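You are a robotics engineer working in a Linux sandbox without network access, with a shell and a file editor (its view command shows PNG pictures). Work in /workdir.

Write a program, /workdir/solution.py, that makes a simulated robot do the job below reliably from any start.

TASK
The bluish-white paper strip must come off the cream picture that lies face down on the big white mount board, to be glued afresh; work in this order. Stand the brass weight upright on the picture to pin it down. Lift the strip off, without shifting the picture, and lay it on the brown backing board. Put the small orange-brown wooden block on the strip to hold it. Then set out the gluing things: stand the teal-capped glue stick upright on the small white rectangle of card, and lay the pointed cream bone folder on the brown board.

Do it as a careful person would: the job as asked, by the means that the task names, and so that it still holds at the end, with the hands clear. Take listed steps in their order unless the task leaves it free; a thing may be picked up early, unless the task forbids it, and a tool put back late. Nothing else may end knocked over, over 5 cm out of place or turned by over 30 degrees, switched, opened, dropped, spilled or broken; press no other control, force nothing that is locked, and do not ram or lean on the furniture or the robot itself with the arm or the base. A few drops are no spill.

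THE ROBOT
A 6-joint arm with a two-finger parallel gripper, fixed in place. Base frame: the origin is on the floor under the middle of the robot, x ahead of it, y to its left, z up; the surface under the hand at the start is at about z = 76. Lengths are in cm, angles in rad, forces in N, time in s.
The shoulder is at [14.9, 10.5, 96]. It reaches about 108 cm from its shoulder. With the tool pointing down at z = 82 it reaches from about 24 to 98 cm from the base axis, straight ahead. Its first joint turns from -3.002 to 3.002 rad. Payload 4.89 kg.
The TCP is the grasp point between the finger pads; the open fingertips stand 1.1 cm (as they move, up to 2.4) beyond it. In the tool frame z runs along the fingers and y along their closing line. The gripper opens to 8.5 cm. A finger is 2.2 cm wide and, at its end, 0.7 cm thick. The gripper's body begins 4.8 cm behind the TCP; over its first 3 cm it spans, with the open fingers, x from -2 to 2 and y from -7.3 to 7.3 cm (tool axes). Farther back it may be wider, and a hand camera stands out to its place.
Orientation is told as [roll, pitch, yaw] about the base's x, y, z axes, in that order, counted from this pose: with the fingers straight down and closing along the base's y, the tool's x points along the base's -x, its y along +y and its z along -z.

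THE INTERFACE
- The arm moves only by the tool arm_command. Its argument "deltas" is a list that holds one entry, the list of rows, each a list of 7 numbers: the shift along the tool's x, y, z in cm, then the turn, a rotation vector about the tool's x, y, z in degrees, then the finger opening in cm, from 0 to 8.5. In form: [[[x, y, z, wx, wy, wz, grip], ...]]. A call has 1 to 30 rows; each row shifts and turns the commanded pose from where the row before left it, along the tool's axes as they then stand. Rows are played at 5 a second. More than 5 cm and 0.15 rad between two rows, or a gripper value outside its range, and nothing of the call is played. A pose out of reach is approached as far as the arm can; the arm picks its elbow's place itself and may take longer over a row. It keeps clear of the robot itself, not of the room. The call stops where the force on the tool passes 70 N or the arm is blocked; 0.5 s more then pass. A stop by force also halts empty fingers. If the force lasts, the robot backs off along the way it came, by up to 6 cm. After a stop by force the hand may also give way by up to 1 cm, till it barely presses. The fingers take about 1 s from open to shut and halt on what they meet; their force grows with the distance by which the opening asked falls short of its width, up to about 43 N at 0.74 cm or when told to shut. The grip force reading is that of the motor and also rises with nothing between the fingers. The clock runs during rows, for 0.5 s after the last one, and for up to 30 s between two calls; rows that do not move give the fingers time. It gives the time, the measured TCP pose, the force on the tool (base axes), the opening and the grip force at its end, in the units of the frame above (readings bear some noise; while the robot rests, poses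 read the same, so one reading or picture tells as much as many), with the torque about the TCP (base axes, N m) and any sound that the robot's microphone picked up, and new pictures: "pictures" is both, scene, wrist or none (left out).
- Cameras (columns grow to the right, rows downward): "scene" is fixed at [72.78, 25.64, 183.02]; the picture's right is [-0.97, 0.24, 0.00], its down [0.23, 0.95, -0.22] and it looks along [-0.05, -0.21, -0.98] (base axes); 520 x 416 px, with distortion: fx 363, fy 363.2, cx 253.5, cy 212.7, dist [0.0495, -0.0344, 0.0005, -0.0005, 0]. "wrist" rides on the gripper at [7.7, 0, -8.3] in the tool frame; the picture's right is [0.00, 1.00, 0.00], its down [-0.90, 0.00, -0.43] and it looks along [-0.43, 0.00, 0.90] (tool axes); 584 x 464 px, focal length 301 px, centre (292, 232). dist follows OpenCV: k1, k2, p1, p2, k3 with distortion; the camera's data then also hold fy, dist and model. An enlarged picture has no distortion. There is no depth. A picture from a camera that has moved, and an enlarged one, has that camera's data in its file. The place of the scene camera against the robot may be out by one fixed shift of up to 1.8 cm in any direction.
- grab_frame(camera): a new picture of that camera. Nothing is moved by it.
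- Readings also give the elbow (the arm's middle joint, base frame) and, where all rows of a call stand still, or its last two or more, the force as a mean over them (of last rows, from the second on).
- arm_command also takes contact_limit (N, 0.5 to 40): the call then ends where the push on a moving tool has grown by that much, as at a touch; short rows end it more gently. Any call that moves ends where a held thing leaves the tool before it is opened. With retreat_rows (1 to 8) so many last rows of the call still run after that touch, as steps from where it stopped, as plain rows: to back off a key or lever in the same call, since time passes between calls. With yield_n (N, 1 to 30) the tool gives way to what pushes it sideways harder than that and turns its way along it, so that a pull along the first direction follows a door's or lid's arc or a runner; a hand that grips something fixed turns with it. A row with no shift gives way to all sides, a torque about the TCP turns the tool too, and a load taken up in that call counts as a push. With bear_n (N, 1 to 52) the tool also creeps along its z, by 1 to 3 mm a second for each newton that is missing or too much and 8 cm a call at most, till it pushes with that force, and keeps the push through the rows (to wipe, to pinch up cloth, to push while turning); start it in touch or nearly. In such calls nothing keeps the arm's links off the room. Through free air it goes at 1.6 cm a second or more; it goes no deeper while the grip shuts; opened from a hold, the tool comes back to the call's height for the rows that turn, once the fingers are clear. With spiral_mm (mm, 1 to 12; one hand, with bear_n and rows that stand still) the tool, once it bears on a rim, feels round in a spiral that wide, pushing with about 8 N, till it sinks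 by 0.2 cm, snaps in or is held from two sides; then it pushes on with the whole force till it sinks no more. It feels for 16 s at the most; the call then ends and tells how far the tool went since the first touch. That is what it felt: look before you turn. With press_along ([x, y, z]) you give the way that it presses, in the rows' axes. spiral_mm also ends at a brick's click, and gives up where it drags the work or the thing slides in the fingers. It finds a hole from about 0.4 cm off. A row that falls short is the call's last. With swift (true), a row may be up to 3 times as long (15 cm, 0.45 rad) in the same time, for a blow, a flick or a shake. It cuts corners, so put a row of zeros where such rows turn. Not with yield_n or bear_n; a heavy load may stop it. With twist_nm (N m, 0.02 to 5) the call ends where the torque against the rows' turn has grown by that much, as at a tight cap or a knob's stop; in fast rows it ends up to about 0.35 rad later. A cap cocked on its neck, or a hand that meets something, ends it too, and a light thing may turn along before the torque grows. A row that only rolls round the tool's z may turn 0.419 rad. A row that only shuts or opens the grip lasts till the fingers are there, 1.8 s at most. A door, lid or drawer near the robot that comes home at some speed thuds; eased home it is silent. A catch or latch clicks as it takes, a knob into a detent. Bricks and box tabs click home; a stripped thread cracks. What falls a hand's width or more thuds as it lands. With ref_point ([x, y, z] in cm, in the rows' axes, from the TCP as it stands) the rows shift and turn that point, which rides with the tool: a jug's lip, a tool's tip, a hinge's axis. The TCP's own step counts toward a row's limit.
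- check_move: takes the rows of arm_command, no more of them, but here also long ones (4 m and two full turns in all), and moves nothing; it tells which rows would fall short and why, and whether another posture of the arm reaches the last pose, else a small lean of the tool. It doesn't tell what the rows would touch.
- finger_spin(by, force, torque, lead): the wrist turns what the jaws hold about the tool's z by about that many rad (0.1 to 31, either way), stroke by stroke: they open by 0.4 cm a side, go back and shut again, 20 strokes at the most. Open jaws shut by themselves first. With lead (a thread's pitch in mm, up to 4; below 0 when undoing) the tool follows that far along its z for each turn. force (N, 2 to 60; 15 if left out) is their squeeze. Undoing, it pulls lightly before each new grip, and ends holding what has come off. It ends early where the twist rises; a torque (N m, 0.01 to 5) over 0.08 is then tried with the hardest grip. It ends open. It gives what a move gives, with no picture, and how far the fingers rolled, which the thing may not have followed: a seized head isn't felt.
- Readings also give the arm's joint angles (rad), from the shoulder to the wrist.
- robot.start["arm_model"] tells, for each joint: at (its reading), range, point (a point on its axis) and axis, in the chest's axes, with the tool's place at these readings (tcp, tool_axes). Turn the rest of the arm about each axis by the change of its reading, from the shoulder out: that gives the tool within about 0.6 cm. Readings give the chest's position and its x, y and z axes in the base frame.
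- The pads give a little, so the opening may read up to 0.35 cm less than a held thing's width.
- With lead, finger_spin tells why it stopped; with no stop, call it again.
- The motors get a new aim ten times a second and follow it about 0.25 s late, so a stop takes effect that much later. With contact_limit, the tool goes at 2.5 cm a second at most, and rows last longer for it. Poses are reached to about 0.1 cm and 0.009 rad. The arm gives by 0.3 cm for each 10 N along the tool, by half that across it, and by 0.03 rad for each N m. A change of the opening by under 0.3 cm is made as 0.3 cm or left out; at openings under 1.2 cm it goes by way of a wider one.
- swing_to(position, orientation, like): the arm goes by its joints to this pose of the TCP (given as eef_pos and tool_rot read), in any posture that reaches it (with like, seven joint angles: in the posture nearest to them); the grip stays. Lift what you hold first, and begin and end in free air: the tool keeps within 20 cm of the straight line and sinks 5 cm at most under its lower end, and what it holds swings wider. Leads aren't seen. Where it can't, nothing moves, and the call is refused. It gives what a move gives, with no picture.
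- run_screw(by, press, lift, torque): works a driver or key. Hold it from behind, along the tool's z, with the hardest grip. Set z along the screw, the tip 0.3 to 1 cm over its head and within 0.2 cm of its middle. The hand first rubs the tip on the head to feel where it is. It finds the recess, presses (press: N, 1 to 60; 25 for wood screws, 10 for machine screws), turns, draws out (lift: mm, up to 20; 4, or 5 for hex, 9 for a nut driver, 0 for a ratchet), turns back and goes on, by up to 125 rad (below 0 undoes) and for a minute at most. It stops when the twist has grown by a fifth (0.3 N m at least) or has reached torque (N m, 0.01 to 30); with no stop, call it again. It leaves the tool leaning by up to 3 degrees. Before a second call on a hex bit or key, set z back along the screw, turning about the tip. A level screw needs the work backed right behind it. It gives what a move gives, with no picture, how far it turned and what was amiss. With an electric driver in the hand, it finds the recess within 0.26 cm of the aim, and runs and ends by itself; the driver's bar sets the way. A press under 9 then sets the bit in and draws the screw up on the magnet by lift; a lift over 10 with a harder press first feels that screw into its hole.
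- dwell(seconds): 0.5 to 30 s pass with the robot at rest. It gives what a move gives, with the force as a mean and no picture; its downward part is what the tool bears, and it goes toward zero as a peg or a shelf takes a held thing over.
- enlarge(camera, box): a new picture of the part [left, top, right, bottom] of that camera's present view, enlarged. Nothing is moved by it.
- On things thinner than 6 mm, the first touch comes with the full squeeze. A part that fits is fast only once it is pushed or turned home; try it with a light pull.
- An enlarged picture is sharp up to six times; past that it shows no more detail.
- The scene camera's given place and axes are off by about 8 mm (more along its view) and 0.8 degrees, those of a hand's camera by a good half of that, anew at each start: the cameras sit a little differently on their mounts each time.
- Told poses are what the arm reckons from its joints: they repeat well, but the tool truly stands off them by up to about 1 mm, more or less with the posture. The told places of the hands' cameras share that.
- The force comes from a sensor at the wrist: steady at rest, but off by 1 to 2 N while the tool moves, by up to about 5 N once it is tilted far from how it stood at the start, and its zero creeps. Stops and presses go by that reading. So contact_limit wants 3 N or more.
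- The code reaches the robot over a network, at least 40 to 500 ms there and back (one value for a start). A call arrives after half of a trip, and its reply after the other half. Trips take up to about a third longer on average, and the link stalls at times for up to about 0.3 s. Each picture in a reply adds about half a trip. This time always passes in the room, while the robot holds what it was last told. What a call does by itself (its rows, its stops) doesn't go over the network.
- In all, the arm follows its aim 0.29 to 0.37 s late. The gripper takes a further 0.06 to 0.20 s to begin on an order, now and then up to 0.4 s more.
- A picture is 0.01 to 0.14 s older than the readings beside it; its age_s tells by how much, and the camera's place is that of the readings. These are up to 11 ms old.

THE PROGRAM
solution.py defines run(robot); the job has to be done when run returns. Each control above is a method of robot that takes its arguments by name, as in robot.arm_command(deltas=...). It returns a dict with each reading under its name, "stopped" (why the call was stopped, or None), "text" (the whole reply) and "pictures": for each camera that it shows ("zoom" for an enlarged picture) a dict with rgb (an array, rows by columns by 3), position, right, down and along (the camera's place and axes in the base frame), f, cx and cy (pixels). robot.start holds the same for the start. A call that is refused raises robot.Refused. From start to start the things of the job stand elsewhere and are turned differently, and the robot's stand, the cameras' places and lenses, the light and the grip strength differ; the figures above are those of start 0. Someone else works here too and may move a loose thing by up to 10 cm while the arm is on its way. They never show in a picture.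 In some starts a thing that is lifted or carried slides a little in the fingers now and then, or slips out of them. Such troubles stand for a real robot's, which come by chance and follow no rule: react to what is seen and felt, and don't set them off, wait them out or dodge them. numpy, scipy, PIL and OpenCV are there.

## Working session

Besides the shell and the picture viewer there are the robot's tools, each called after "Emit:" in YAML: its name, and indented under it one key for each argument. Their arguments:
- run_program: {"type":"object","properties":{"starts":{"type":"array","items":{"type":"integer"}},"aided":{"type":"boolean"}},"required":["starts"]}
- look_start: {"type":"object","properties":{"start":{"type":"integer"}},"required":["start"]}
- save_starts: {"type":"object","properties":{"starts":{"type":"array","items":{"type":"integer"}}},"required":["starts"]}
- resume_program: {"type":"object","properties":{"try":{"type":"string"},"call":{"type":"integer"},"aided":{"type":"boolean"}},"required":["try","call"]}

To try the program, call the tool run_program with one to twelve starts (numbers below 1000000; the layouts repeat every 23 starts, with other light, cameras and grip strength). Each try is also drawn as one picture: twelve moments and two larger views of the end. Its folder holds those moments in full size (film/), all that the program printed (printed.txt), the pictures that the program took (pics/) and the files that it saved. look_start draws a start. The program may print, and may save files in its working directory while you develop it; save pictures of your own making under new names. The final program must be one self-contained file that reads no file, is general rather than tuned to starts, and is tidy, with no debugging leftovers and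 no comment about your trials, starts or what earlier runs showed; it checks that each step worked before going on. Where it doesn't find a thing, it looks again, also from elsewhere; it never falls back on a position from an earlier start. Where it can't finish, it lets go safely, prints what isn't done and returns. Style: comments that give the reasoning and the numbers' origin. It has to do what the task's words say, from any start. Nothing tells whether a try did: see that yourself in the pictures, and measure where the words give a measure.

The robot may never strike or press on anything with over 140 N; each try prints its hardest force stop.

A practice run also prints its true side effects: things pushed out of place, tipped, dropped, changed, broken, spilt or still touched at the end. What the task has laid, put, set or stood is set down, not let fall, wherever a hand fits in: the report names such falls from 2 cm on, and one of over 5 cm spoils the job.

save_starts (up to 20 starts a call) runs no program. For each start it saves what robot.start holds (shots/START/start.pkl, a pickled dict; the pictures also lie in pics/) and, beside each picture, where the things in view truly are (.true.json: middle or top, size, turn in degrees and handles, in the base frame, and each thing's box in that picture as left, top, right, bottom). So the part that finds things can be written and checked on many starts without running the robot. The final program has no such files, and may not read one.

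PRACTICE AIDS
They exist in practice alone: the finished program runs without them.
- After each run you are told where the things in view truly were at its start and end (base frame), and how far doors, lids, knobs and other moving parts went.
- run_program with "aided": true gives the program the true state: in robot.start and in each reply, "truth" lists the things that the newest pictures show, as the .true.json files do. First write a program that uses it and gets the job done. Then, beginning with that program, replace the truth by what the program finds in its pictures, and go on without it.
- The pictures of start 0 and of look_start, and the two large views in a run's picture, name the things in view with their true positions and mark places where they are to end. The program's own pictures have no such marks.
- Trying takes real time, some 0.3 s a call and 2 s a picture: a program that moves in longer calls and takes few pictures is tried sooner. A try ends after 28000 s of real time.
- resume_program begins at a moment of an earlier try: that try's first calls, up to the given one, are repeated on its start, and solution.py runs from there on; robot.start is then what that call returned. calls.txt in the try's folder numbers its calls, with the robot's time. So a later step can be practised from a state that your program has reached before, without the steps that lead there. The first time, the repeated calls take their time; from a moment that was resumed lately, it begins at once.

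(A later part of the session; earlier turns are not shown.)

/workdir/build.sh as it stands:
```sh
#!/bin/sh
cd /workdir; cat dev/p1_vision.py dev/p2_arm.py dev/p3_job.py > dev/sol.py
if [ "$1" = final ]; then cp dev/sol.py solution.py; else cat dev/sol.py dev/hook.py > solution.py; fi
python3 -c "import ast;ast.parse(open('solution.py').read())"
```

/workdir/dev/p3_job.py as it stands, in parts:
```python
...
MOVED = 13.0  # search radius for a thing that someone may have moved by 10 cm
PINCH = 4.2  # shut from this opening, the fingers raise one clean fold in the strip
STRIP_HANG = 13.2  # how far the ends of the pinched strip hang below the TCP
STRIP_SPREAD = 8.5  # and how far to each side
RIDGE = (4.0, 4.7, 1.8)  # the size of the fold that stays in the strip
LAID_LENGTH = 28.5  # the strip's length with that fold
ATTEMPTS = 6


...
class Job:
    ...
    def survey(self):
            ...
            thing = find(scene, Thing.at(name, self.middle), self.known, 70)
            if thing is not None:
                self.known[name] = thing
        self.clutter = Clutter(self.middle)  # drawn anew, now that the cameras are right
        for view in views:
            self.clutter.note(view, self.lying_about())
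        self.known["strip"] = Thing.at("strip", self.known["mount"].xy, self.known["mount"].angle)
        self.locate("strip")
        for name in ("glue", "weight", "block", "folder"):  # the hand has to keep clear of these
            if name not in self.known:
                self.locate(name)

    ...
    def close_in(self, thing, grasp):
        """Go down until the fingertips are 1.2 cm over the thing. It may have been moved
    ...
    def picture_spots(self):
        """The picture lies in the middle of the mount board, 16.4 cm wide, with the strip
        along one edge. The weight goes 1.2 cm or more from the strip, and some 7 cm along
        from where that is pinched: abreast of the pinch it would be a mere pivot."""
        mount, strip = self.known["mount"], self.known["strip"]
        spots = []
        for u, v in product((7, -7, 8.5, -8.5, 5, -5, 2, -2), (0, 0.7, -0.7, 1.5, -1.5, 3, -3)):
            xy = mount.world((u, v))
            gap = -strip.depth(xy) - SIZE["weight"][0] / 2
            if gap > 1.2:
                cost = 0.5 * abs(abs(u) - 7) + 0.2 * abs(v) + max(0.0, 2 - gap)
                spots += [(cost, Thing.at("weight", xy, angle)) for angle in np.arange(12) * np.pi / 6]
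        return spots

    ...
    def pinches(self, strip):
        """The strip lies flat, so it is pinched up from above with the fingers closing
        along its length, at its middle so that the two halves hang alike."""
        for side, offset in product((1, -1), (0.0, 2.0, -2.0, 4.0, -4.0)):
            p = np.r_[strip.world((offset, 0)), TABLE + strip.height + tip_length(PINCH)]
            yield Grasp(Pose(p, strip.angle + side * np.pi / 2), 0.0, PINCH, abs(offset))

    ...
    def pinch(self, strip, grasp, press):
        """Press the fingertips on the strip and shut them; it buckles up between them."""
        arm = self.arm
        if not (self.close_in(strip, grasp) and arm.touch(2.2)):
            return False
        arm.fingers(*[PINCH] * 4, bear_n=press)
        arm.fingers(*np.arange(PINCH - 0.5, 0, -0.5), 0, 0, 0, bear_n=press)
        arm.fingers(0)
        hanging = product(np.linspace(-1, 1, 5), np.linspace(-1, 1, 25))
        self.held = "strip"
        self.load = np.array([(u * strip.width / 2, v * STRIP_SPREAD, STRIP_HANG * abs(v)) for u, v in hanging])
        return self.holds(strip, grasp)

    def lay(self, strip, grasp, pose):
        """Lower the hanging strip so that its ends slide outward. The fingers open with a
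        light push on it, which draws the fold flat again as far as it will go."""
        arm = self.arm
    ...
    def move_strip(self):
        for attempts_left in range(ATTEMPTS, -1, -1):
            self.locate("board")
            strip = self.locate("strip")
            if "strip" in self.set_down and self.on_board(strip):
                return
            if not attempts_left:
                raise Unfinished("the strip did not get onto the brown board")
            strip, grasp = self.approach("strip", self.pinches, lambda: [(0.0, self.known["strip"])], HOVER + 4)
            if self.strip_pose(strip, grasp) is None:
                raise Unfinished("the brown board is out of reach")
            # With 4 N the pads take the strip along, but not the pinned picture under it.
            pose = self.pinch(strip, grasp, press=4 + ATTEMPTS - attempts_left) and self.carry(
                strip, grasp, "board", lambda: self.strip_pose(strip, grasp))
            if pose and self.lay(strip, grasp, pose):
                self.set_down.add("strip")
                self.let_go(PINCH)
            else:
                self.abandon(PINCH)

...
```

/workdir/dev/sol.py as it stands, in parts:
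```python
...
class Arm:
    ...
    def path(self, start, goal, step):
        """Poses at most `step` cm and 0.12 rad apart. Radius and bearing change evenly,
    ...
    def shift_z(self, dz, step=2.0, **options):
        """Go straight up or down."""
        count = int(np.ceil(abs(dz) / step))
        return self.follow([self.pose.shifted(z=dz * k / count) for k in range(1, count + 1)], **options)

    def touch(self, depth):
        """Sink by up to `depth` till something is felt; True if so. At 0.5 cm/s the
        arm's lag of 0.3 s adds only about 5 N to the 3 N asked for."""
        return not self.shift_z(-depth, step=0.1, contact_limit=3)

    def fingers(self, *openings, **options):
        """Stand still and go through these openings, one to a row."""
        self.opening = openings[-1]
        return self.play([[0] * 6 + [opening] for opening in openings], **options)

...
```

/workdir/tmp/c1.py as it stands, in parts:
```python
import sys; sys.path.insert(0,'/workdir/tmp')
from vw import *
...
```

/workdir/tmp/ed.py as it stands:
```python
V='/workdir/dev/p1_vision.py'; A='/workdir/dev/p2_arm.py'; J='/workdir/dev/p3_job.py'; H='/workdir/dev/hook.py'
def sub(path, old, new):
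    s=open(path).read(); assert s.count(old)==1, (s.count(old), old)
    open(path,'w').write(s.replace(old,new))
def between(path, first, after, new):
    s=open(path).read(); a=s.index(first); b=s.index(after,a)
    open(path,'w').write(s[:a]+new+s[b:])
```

```bash
cd /workdir && cat dev/p1_vision.py
```

```text
"""Take the paper strip off the picture and set out the gluing things.

The fixed camera tells roughly where things are; the hand camera, calibrated on the
mount board, measures each thing just before it is gripped and checks it once it is
set down. Things are carried low, so that one which slips hardly falls, and are set
down by touch. Lengths are in cm, angles in rad, forces in N.
"""
from dataclasses import dataclass, replace
from functools import cached_property
from itertools import product

import cv2
import numpy as np
from scipy.optimize import least_squares
from scipy.spatial.transform import Rotation

TABLE = 76.0  # height of the table top, from the task's description

# Length, width and height of the things, as measured. "mount" is the white mount
# board, "board" the brown backing board, "card" the small white rectangle.
SIZE = {
    "mount": (36.5, 23.4, 0.1),
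    "board": (36.5, 23.4, 0.3),
    "card": (17.0, 8.0, 0.1),
    "strip": (29.7, 4.7, 0.2),
    "weight": (5.0, 5.0, 4.4),
    "block": (7.5, 2.0, 1.4),
    "glue": (2.5, 2.5, 9.7),
    "folder": (15.1, 2.2, 0.6),
}
FLAT = ("mount", "board", "card", "strip")
DISC_HEIGHT = 2.0  # the weight is a disc this high with a knob on it
CAP_LENGTH = 3.6  # the teal part of the glue stick
CLUTTER = 3.4  # height taken for all that has no name here; that of the picture frame
# A thing in plain view scores 0.8 to 1 in agreement(); look-alikes stay under these.
LEAST_SCORE = {"mount": 0.55, "board": 0.55, "card": 0.62, "strip": 0.55,
               "weight": 0.5, "block": 0.55, "folder": 0.65}


# ---------------------------------------------------------------- geometry

def unit(angle):
    return np.array([np.cos(angle), np.sin(angle)])


def wrap(angle, period=2 * np.pi):
    return (angle + period / 2) % period - period / 2


def ramp(value, zero_at, one_at):
    """A soft threshold, rising or falling from 0 to 1 between the two values."""
    return np.clip((value - zero_at) / (one_at - zero_at), 0.0, 1.0)


def at_height(xy, z):
    return np.concatenate([xy, np.full(xy.shape[:-1] + (1,), z)], axis=-1)


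def grid(centre, radius, step):
    """A square of table points; x runs along the rows' index, y along the columns'."""
    ticks = np.arange(-round(radius / step), round(radius / step) + 1) * step
    return centre + np.stack(np.meshgrid(ticks, ticks, indexing="ij"), axis=-1)


@dataclass
class Thing:
    """A thing on the table: a box with its length along `angle`."""
    name: str
    xy: np.ndarray
    angle: float
    length: float
    width: float
    height: float

    @classmethod
    def at(cls, name, xy, angle=0.0):
        return cls(name, np.array(xy, float), angle, *SIZE[name])

    @property
    def axes(self):
        return np.array([unit(self.angle), unit(self.angle + np.pi / 2)])

    @property
    def half(self):
        return np.array([self.length, self.width]) / 2

    @property
    def is_round(self):
        return self.length == self.width

    def world(self, local):
        return self.xy + np.asarray(local) @ self.axes

    def local(self, xy):
        return (np.asarray(xy) - self.xy) @ self.axes.T

    def depth(self, xy):
        """How far points lie inside the footprint; below 0 they are outside."""
        local = np.abs(self.local(xy))
        if self.is_round:
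            return self.width / 2 - np.linalg.norm(local, axis=-1)
        return (self.half - local).min(axis=-1)

    def outline(self, grow=0.0):
        """Points round the footprint, at most about 1 cm apart."""
        a, b = self.half + grow
        if self.is_round:
            return self.xy + a * unit(np.linspace(0, 2 * np.pi, 16, endpoint=False)).T
        ends = np.array([(a, b), (-a, b), (-a, -b), (a, -b), (a, b)])
        return self.world(np.vstack([np.linspace(p, q, int(np.abs(q - p).max()) + 2)
                                     for p, q in zip(ends, ends[1:])]))

    def solid(self, grow=0.0):
        """Points whose hull is the space that the thing takes up."""
        outline = self.outline(grow)
        return np.vstack([at_height(outline, TABLE), at_height(outline, TABLE + self.height + grow)])

    def lies_like(self, other):
        """Whether two sightings differ by no more than errors of measuring."""
        return (self.height == other.height and np.linalg.norm(self.xy - other.xy) < 1.5
                and (self.is_round or abs(wrap(self.angle - other.angle, np.pi)) < 0.2))


# ---------------------------------------------------------------- pictures

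def local_mean(values, mask, default, reach):
    """The mean of the masked pixels within `reach` px, or `default` far from any."""
    box = (2 * int(reach / 2) + 1,) * 2
    total, weight = (cv2.blur(cv2.blur(m.astype(np.float32), box), box) for m in (mask * values, mask))
    return (total + 0.02 * default) / (weight + 0.02)


class View:
    """A picture, its camera, and how much each pixel looks like each material."""

    def __init__(self, picture, fix, blockers=(), table_colour=None):
        """`fix` corrects the camera's told pose. `blockers` are sets of points whose
        hulls (the hand, a held thing) hide the table. `table_colour`, from a wide view
        of the same camera, helps out where little of the table shows."""
        self.picture = picture
        self.matrix = np.array([[picture["f"], 0, picture["cx"]],
                                [0, picture.get("fy", picture["f"]), picture["cy"]], [0, 0, 1.0]])
        self.dist = np.array(picture.get("dist", np.zeros(5)), float)
        self.correct(fix)
        self.hidden = self.covered(blockers, margin=14)  # px; about the camera's mounting error
        self._classify(table_colour)

    def correct(self, fix):
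        """Shift (first three numbers) and turn the told camera along its own axes."""
        told = np.column_stack([self.picture[k] for k in ("right", "down", "along")])
        self.position = np.array(self.picture["position"]) + told @ fix[:3]
        self.axes = told @ Rotation.from_rotvec(fix[3:]).as_matrix()

    def pixels(self, points):
        """Where points appear; those beside or behind the camera land far outside."""
        seen = (points - self.position) @ self.axes
        x, y = (np.clip(seen[..., i] / np.maximum(seen[..., 2], 0.5), -8, 8) for i in (0, 1))
        k1, k2, p1, p2, k3 = self.dist
        r = np.minimum(x * x + y * y, 1.2)  # the lens model only holds within the picture
        gain = 1 + r * (k1 + r * (k2 + r * k3))
        x, y = (x * gain + 2 * p1 * x * y + p2 * (r + 2 * x * x),
                y * gain + 2 * p2 * x * y + p1 * (r + 2 * y * y))
        return np.stack([x, y], axis=-1) * np.diag(self.matrix)[:2] + self.matrix[:2, 2]

    def ground(self, pixels, z):
        """Where the rays through these pixels meet the level plane at height z."""
        flat = cv2.undistortPoints(np.reshape(pixels, (-1, 1, 2)).astype(float), self.matrix, self.dist)
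        rays = at_height(flat[:, 0], 1.0) @ self.axes.T
        return self.position[:2] + rays[:, :2] * (z - self.position[2]) / rays[:, 2:]

    def covered(self, hulls, margin):
        """Mask of the pixels covered by the hulls of these sets of points."""
        mask = np.zeros(self.picture["rgb"].shape[:2], np.uint8)
        for points in hulls:
            hull = cv2.convexHull(np.round(self.pixels(points)).astype(np.int32))
            cv2.fillConvexPoly(mask, hull, 1)
        return cv2.dilate(mask, np.ones((2 * margin + 1,) * 2, np.uint8)) > 0

    def sample(self, field, xy, z):
        """A field's values over a 2-D array of table points; NaN where they aren't seen."""
        uv = self.pixels(at_height(xy, z)).astype(np.float32)
        field = np.where(self.hidden, np.nan, field).astype(np.float32)
        return cv2.remap(field, uv, None, cv2.INTER_LINEAR, borderValue=float("nan"))

    def tint(self, channel):
        """The logarithm of red (0) or blue (2) over green, which shadows leave alone."""
        return cv2.GaussianBlur(np.log(self.rgb[..., channel] / self.rgb[..., 1]), (0, 0), 1.1)

    def _classify(self, colour):
        """Exposure and colour cast vary, so the dark grey table is the reference for both.
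        Against it paper is 3 to 4 times as bright, and the hues (degrees) are: wooden
        floor 25, block 30, brown board 35, brass 40 to 55, pencil 150, teal cap 185."""
        raw = cv2.GaussianBlur(self.picture["rgb"].astype(np.float32), (0, 0), 0.8) + 1
        bright = raw.mean(axis=2)
        raw_sat = np.ptp(raw, axis=2) / raw.max(axis=2)
        grey = ~self.hidden & (raw_sat < 0.35)
        prior = np.empty((0, 3)) if colour is None else np.tile(colour, (bright.size // 25, 1))
        usual = np.percentile(bright[grey], 8) if colour is None else colour.mean()
        for _ in range(3):  # climb from the table's darkest parts to its median
            table = np.vstack([raw[grey & (bright < 1.7 * usual)], prior])
            usual = np.median(table.mean(axis=1))
        cast = np.median(table / table.mean(axis=1, keepdims=True), axis=0)
        self.table_colour = usual * cast
        self.rgb = (raw / cast).astype(np.float32)
        hue, sat, value = cv2.split(cv2.cvtColor(self.rgb, cv2.COLOR_RGB2HSV))
        level = np.full_like(bright, usual)
        for _ in range(4):  # follow the table into pools of light, but not over an edge
            level = local_mean(bright, grey & (sat < 0.2) & (bright < np.minimum(1.45 * level, 190)), usual, 40)

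        paper = np.minimum(3.4 * level, 255.0)  # in a bright picture paper is clipped at 255
        light = ramp(bright, level + 0.25 * (paper - level), level + 0.65 * (paper - level))
        vivid = ramp(sat, 0.24, 0.36) * ramp(value, 0.7 * level, 1.1 * level)
        self.hue = hue
        self.overexposed = cv2.blur(raw[..., 1], (5, 5)) > 254
        self.white = light * ramp(np.minimum(sat, raw_sat), 0.32, 0.22)  # clipped paper has no cast
        self.table = (1 - light) * (1 - vivid)
        self.warm = vivid * ramp(hue, 12, 18) * ramp(hue, 75, 65)
        self.brown = self.warm * ramp(hue, 29, 32) * ramp(hue, 43, 39) * ramp(sat, 0.33, 0.41)
        self.orange = self.warm * ramp(hue, 42, 37) * ramp(sat, 0.36, 0.44)
        self.brass = self.warm * ramp(hue, 33, 37)
        self.teal = (ramp(sat, 0.24, 0.36) * ramp(value, 0.3 * level, 0.5 * level)  # dark in the hand's shadow
                     * ramp(hue, 165, 172) * ramp(hue, 198, 193))


def stencil(thing, xy):
    """Which of these points lie on the thing, and which in a narrow ring round it."""
    depth = thing.depth(xy)
    return depth > 0, (depth < -0.15) & (depth > -0.15 - np.clip(thing.width / 4, 0.9, 1.6))


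def spacing(thing):
    """A grid step that resolves the thing, and a radius that holds it and its ring."""
    return float(np.clip(thing.width / 12, 0.3, 0.8)), np.linalg.norm(thing.half) + 1.8


def agreement(view, thing, fields, z):
    """How well the first of `fields` fills the thing's footprint and the second rings it:
    the score over the seen parts (-1 to 1), and the share that is seen."""
    step, extent = spacing(thing)
    points = grid(thing.xy, extent, step)
    values = [view.sample(field, points, z)[part] for field, part in zip(fields, stencil(thing, points))]
    share = min(np.isfinite(v).mean() for v in values)
    return (sum(np.nanmean(v) for v in values) - 1 if share else -1.0), share


def match(view, like, fields, z, radius):
    """The pose within `radius` of `like` that agrees best with the two fields.
    Unseen parts count as neutral."""
    step, extent = spacing(like)
    points = grid(like.xy, radius + extent, step)
    votes = [np.nan_to_num(2 * view.sample(field, points, z) - 1) for field in fields]
    distance = np.linalg.norm(points - like.xy, axis=-1)
    bias = np.where(distance <= radius, -0.03 * distance / radius, -9.0)  # breaks ties
    best, best_total = None, -np.inf
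    # Between two angles tried, the thing's ends move by about two cells.
    turns = 1 if like.is_round else int(np.pi * like.length / (4 * step))
    for angle in like.angle + wrap(np.arange(turns) * np.pi / turns, np.pi):
        kernels = stencil(replace(like, angle=angle), grid(like.xy, extent, step))
        total = bias + sum(cv2.filter2D(v, -1, (k / k.sum()).astype(np.float32))
                           for v, k in zip(votes, kernels))
        cell = np.unravel_index(np.argmax(total), total.shape)
        if total[cell] > best_total:
            best, best_total = replace(like, xy=points[cell], angle=angle), total[cell]
    return best


def edge_points(view, thing, field, z, reach):
    """Where `field` falls off within `reach` of the thing's outline.
    Returns the points and, for each, the outward normal in the thing's own axes."""
    if thing.is_round:
        normals = unit(np.linspace(0, 2 * np.pi, 48, endpoint=False)).T
        feet = normals * thing.width / 2
    else:
        feet, normals = [], []
        for normal in np.array([(1.0, 0), (-1, 0), (0, 1), (0, -1)]):
            side = np.abs(normal[::-1]) * thing.half
            for share in np.linspace(-0.85, 0.85, int(np.clip(3 * side.max(), 5, 30))):
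                feet.append(normal * thing.half + share * side)
                normals.append(normal)
        feet, normals = np.array(feet), np.array(normals)
    offsets = np.linspace(-reach, reach, 41)
    profiles = view.sample(field, thing.world(feet[:, None] + offsets[:, None] * normals[:, None]), z)
    # Across a clean step from 1 to 0, the profile's mean tells where the step is.
    clean = (np.isfinite(profiles).all(axis=1) & (profiles[:, :4].mean(axis=1) > 0.7)
             & (profiles[:, -4:].mean(axis=1) < 0.3))
    shifts = (2 * profiles[clean].mean(axis=1) - 1) * reach
    return thing.world(feet[clean] + shifts[:, None] * normals[clean]), normals[clean]


def edge_errors(thing, points, normals, grow):
    """How far edge points lie outside the outline, grown by `grow` along each own axis."""
    half = thing.half + grow
    expected = half.mean() if thing.is_round else np.abs(normals) @ half
    return (thing.local(points) * normals).sum(axis=1) - expected


def refine(view, thing, field, z):
    """Fit a matched thing to its edges. Its size may give a little, since side faces
    and blur widen its image."""
    for reach in (min(1.5, 0.4 * thing.width), min(0.8, 0.3 * thing.width)):
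        points, normals = edge_points(view, thing, field, z, reach)
        if len(points) < 8:
            break

        def moved(q, start=thing):
            return replace(start, xy=start.xy + q[:2], angle=start.angle + q[2] * (not start.is_round))

        def errors(q):
            return np.r_[edge_errors(moved(q), points, normals, q[3:]), 0.03 * q[:3], 0.3 * q[3:]]

        thing = moved(least_squares(errors, np.zeros(5), loss="soft_l1", f_scale=0.05).x)
    return thing


def calibrate(views, mounts, shift_error, turn_error, known=None):
    """The correction to a camera's told pose under which its views of the mount board
    agree with each other and with the board's size (and its `known` pose, if given).
    `mounts` is the board as found in each view. Returns the correction and the board."""
    z = TABLE + SIZE["mount"][2]
    first = known or mounts[0]
    edges = []
    for view, mount in zip(views, mounts):
        mount = replace(mount, angle=first.angle + wrap(mount.angle - first.angle, np.pi))
        points, normals = edge_points(view, mount, view.white, z, 0.8)
        edges.append((view.pixels(at_height(points, z)), normals))
    spread = np.r_[[shift_error] * 3, [turn_error] * 3, [1e-3 if known else 10.0] * 3, 0.05, 0.05]

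    def board(q):
        return replace(first, xy=first.xy + q[6:8], angle=first.angle + q[8])

    def errors(q):
        parts = [q / spread]
        for view, (pixels, normals) in zip(views, edges):
            view.correct(q[:6])
            parts.append(edge_errors(board(q), view.ground(pixels, z), normals, q[9:]) / 0.1)
        return np.concatenate(parts)

    q = least_squares(errors, np.zeros(11), x_scale=np.minimum(spread, 1), loss="soft_l1").x
    errors(q)  # leaves the views corrected
    return q[:6], board(q)


def strip_field(view, mount):
    """The strip reflects 4 % less red and green than the picture, so it is bluer than its
    surroundings; less so in a bright picture, and not at all where green is overexposed.
    Shadows are bluer too, but lack red only, hence both tints are summed.
    The mount board's rim is left out, and off that board the strip is simply white."""
    off_mount = ~view.covered([mount.solid(0.5)], 0)
    inner = view.covered([at_height(mount.outline(-1.5), TABLE)], 0)
    paper = inner & ~view.hidden & (view.white > 0.9)
    if paper.sum() < 500:
        return view.white * off_mount
    tint = cv2.GaussianBlur(view.tint(2) + view.tint(0), (0, 0), 1.5)
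    usual = np.median(tint[paper])
    reach = 1.2 * SIZE["strip"][1] * view.matrix[0, 0] / (view.position[2] - TABLE)
    level = local_mean(tint, paper & (np.abs(tint - usual) < 0.1), usual, reach)
    bluer = np.where(view.overexposed, np.nan, ramp(tint - level, -0.002, 0.006))
    return view.white * np.where(inner, bluer, off_mount)


def against(view, field, grounds, ground_field, tint, difference):
    """`field`, but over the look-alike `grounds` only where `tint` stands out from
    theirs by about `difference`."""
    over = view.covered([ground.solid(0.4) for ground in grounds], 1)
    sample = over & ~view.hidden & (ground_field > 0.9)
    if sample.sum() < 200:
        return field
    return field * np.where(over, ramp(tint - np.median(tint[sample]), 0.35 * difference, 0.75 * difference), 1)


def look_of(view, thing, known):
    """The fields expected on and round a thing, and the height at which its outline
    shows. `known` holds the things found before, which tell look-alikes apart."""
    board = [known[name] for name in ("board",) if name in known]
    papers = [known[name] for name in ("mount", "card", "strip") if name in known]
    if thing.name == "strip":
        inside = strip_field(view, known["mount"])
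    elif thing.name == "block":  # 10 % redder than the brown board
        inside = against(view, view.orange, board, view.warm, view.tint(0), 0.1)
    elif thing.name == "weight":  # 7 degrees yellower than it
        inside = against(view, view.brass, board, view.warm, view.hue, 7.0)
    elif thing.name == "folder":  # 9 % less blue than paper
        inside = against(view, view.white, papers, view.white, view.tint(2), -0.09)
    else:
        inside = view.brown if thing.name == "board" else view.white
    # A ring of table rules out the mat in the picture frame and paper on the floor.
    outside = view.table if thing.name in ("mount", "card") else 1 - np.nan_to_num(inside)
    return (inside, outside), TABLE + (thing.height if thing.name in FLAT else min(thing.height, 3.2) / 2)


def lying_glue(view, pixels, last_xy):
    """The glue stick lying on its side, from its cap's pixels; `angle` points to the cap."""
    width, _, length = SIZE["glue"]
    z = TABLE + width / 2
    cap = view.ground(pixels, z)
    middle = cap.mean(axis=0)
    axis = np.linalg.svd(cap - middle, full_matrices=False)[2][0]

    def stick(angle):
        return Thing("glue", middle - (length - CAP_LENGTH) / 2 * unit(angle), angle, length, width, width)

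    def merit(angle):
        """The body is white with table beside it. Where paper lies all round, the cap's
        own shape and the place from which the stick fell have to decide."""
        score, _ = agreement(view, stick(angle), (np.maximum(view.white, view.teal), 1 - view.white), z)
        away = np.sign(unit(angle) @ (middle - last_xy))
        return score + 0.3 * abs(unit(angle) @ axis) + 0.04 * away

    return stick(max(np.radians(np.arange(0, 360, 3)), key=merit))


def find_glue(view, like, radius):
    """The glue stick, by its teal cap. The cap's top is always well lit, so a standing
    stick is placed by that top's far edge. A cap that looks too narrow for that height
    is farther away: the stick lies. Only a close camera can tell this."""
    count, labels = cv2.connectedComponents(((view.teal > 0.5) & ~view.hidden).astype(np.uint8))
    rim = cv2.dilate(np.pad(view.hidden[1:-1, 1:-1], 1, constant_values=True).astype(np.uint8), None) > 0
    areas = np.bincount(labels.ravel())
    for label in sorted(range(1, count), key=lambda k: -areas[k]):
        if areas[label] < 12 or rim[labels == label].any():
            continue
        pixels = np.argwhere(labels == label)[:, ::-1]
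        cap = view.ground(pixels, TABLE + SIZE["glue"][2])
        sides = cv2.minAreaRect(cap.astype(np.float32))[1]
        if not (0.9 < min(sides) < 3.4 and max(sides) < 9):
            continue
        if min(sides) < 2.0 and view.position[2] < TABLE + 40:
            glue = lying_glue(view, pixels, like.xy)
        else:
            x, y = cap.mean(axis=0) - view.position[:2]
            ray = Thing.at("glue", view.position[:2], np.arctan2(y, x))
            along, across = ray.local(cap).T
            # The top's edge is rounded, so it shows 1.15 cm from the axis.
            glue = Thing.at("glue", ray.world((along.max() - 1.15, (across.min() + across.max()) / 2)))
        if np.linalg.norm(glue.xy - like.xy) < radius:
            return glue
    return None


def find(view, like, known, radius):
    """The thing within `radius` of the pose `like`, or None."""
    if like.name == "glue":
        return find_glue(view, like, radius)
    fields, z = look_of(view, like, known)
    thing = match(view, like, fields, z, radius)
    (score, share), (old_score, old_share) = (agreement(view, t, fields, z) for t in (thing, like))
    # A glimpse can confirm a pose, but it takes about half of a thing to find a new one.
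    if old_share > 0.2 and old_score > max(score - 0.03, 0.75):
        thing = like
    elif share < 0.45 or score < LEAST_SCORE[like.name]:
        return None
    return refine(view, thing, np.nan_to_num(fields[0]), z)


def cap_of(glue):
    """Points whose hull is the glue stick's cap."""
    if glue.is_round:
        return np.maximum(glue.solid(), (-np.inf, -np.inf, TABLE + glue.height - CAP_LENGTH))
    return replace(glue, xy=glue.world(((glue.length - CAP_LENGTH) / 2, 0)), length=CAP_LENGTH).solid()


def cap_has_sunk(view, cap):
    """Whether the teal cap reaches 0.7 cm lower than the points `cap`. Its lower edge is
    the sharp one, and the hand camera shows that edge uppermost."""
    _, _, blobs, _ = cv2.connectedComponentsWithStats((view.teal > 0.5).astype(np.uint8))
    tops = blobs[1:, cv2.CC_STAT_TOP][blobs[1:, cv2.CC_STAT_AREA] > 500]  # not the label's letters
    return bool(np.any(tops < view.pixels(cap - (0, 0, 0.7))[:, 1].min()))


def is_gone(view, thing, known, radius):
    """Whether a close view, much of it hidden by the fingers, shows that the thing is no
    longer where it was."""
    if thing.name == "glue":
        teal = view.teal[view.covered([cap_of(thing)], 0) & ~view.hidden]
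        return teal.size > 100 and teal.mean() < 0.3
    fields, z = look_of(view, thing, known)
    score, share = agreement(view, thing, fields, z)
    elsewhere, _ = agreement(view, match(view, thing, fields, z, radius), fields, z)
    # Glare can wash a thing's colour out; it then still differs from the table round it.
    contrast, _ = agreement(view, thing, (1 - view.table, view.table), z)
    return share > 0.15 and max(score, contrast) < max(0.35, elsewhere - 0.25)


class Clutter:
    """A map of whatever stands on the table besides the known things."""
    CELL = 0.4
    RADIUS = 80.0

    def __init__(self, centre):
        self.cells = grid(centre, self.RADIUS, self.CELL)
        self.taken = np.zeros(self.cells.shape[:2], np.uint8)
        self.seen = np.zeros(self.cells.shape[:2], bool)

    def note(self, view, things):
        """Slanting rays smear tall things out, so they only fill in what is still unknown."""
        explained = view.covered([thing.solid(0.8) for thing in things], 2)
        value = view.sample((1 - view.table) * ~explained, self.cells, TABLE)
        steep = np.linalg.norm(self.cells - view.position[:2], axis=-1) < 1.2 * (view.position[2] - TABLE)
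        fresh = np.isfinite(value) & (steep | ~self.seen)
        self.taken[fresh] = value[fresh] > 0.6
        self.seen |= fresh

    @property
    def blobs(self):
        """The taken cells without specks and hairlines."""
        eroded = cv2.erode(self.taken, np.ones((2, 2), np.uint8), anchor=(0, 0))
        return cv2.dilate(eroded, np.ones((2, 2), np.uint8), anchor=(1, 1))

    def rims(self):
        blobs = self.blobs
        return self.cells[blobs > cv2.erode(blobs, None)]

    def relief(self, things, margin):
        """A function that gives the height of the tallest thing within `margin` of table
        points. What has never been seen counts as taken."""
        top = CLUTTER * np.maximum(self.blobs, ~self.seen).astype(np.float32)
        for thing in things:
            top = np.maximum(top, np.float32(thing.height) * (thing.depth(self.cells) > 0))
        size = 2 * round(margin / self.CELL) + 1
        top = cv2.dilate(top, cv2.getStructuringElement(cv2.MORPH_ELLIPSE, (size, size)))

        def height(xy):
            i, j = np.clip(np.round((xy - self.cells[0, 0]) / self.CELL).astype(int), 0, len(top) - 1).T
            return top[i, j]
        return height
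```

```bash
cd /workdir && cp -r dev dev_v2_031 && cat > tmp/edit1.py <<'EOF'
import sys; sys.path.insert(0,'/workdir/tmp')
from ed import *
sub(J,'''PINCH = 4.2  # shut from this opening, the fingers raise one clean fold in the strip
''','''PINCH = 4.2  # shut from this opening, the fingers raise one clean fold in the strip
WIDE_PINCH = 6.2  # over this span the strip buckles with half the force, as 1 / span ** 2
''')
sub(J,'''strip.angle + side * np.pi / 2), 0.0, PINCH, abs(offset))''','''strip.angle + side * np.pi / 2), 0.0, WIDE_PINCH, abs(offset))''')
sub(J,'''        """Press the fingertips on the strip and shut them; it buckles up between them."""
        arm = self.arm
        if not (self.close_in(strip, grasp) and arm.touch(2.2)):
            return False
        arm.fingers(*[PINCH] * 4, bear_n=press)
''','''        """Press the fingertips on the strip and shut them; it buckles up between them.
        A dead flat strip resists that and would drag the picture along, so a short stroke
        at a wide opening gives it a slight bow first."""
        arm = self.arm
        if not (self.close_in(strip, grasp) and arm.touch(2.4)):
            return False
        arm.fingers(*[WIDE_PINCH] * 4, bear_n=press)
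        arm.fingers(*[WIDE_PINCH - 0.4] * 2, bear_n=press)
        arm.fingers(*[WIDE_PINCH] * 2, bear_n=press)
        arm.shift_z(1.2)
        arm.fingers(PINCH, PINCH)
        if not arm.touch(1.6):
            return False
        arm.fingers(*[PINCH] * 4, bear_n=press)
''')
sub(J,"ATTEMPTS = 6\n","ATTEMPTS = 10\n")
sub(J,"press=4 + ATTEMPTS - attempts_left)","press=min(4 + ATTEMPTS - attempts_left, 8))")
sub(J,'''        from where that is pinched: abreast of the pinch it would be a mere pivot."""
        mount, strip = self.known["mount"], self.known["strip"]
''','''        from where that is pinched: abreast of the pinch it would be a mere pivot. The end
        away from the brown board is better, since strip and folder travel there."""
        mount, strip, board = (self.known[name] for name in ("mount", "strip", "board"))
''')
sub(J,'''                cost = 0.5 * abs(abs(u) - 7) + 0.2 * abs(v) + max(0.0, 2 - gap)
''','''                nearer = np.linalg.norm(mount.xy - board.xy) - np.linalg.norm(xy - board.xy)
                cost = 0.5 * abs(abs(u) - 7) + 0.2 * abs(v) + max(0.0, 2 - gap) + 0.05 * nearer
''')
sub(J,'''        for name in ("glue", "weight", "block", "folder"):  # the hand has to keep clear of these
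''','''        for name in ("glue", "weight", "block", "folder", "board"):  # the first move depends on these
''')
EOF
python3 tmp/edit1.py && ./build.sh && ls
```

```text
build.sh
dev
dev_v2_031
pics
runs
shots
solution.py
start0
tmp
```

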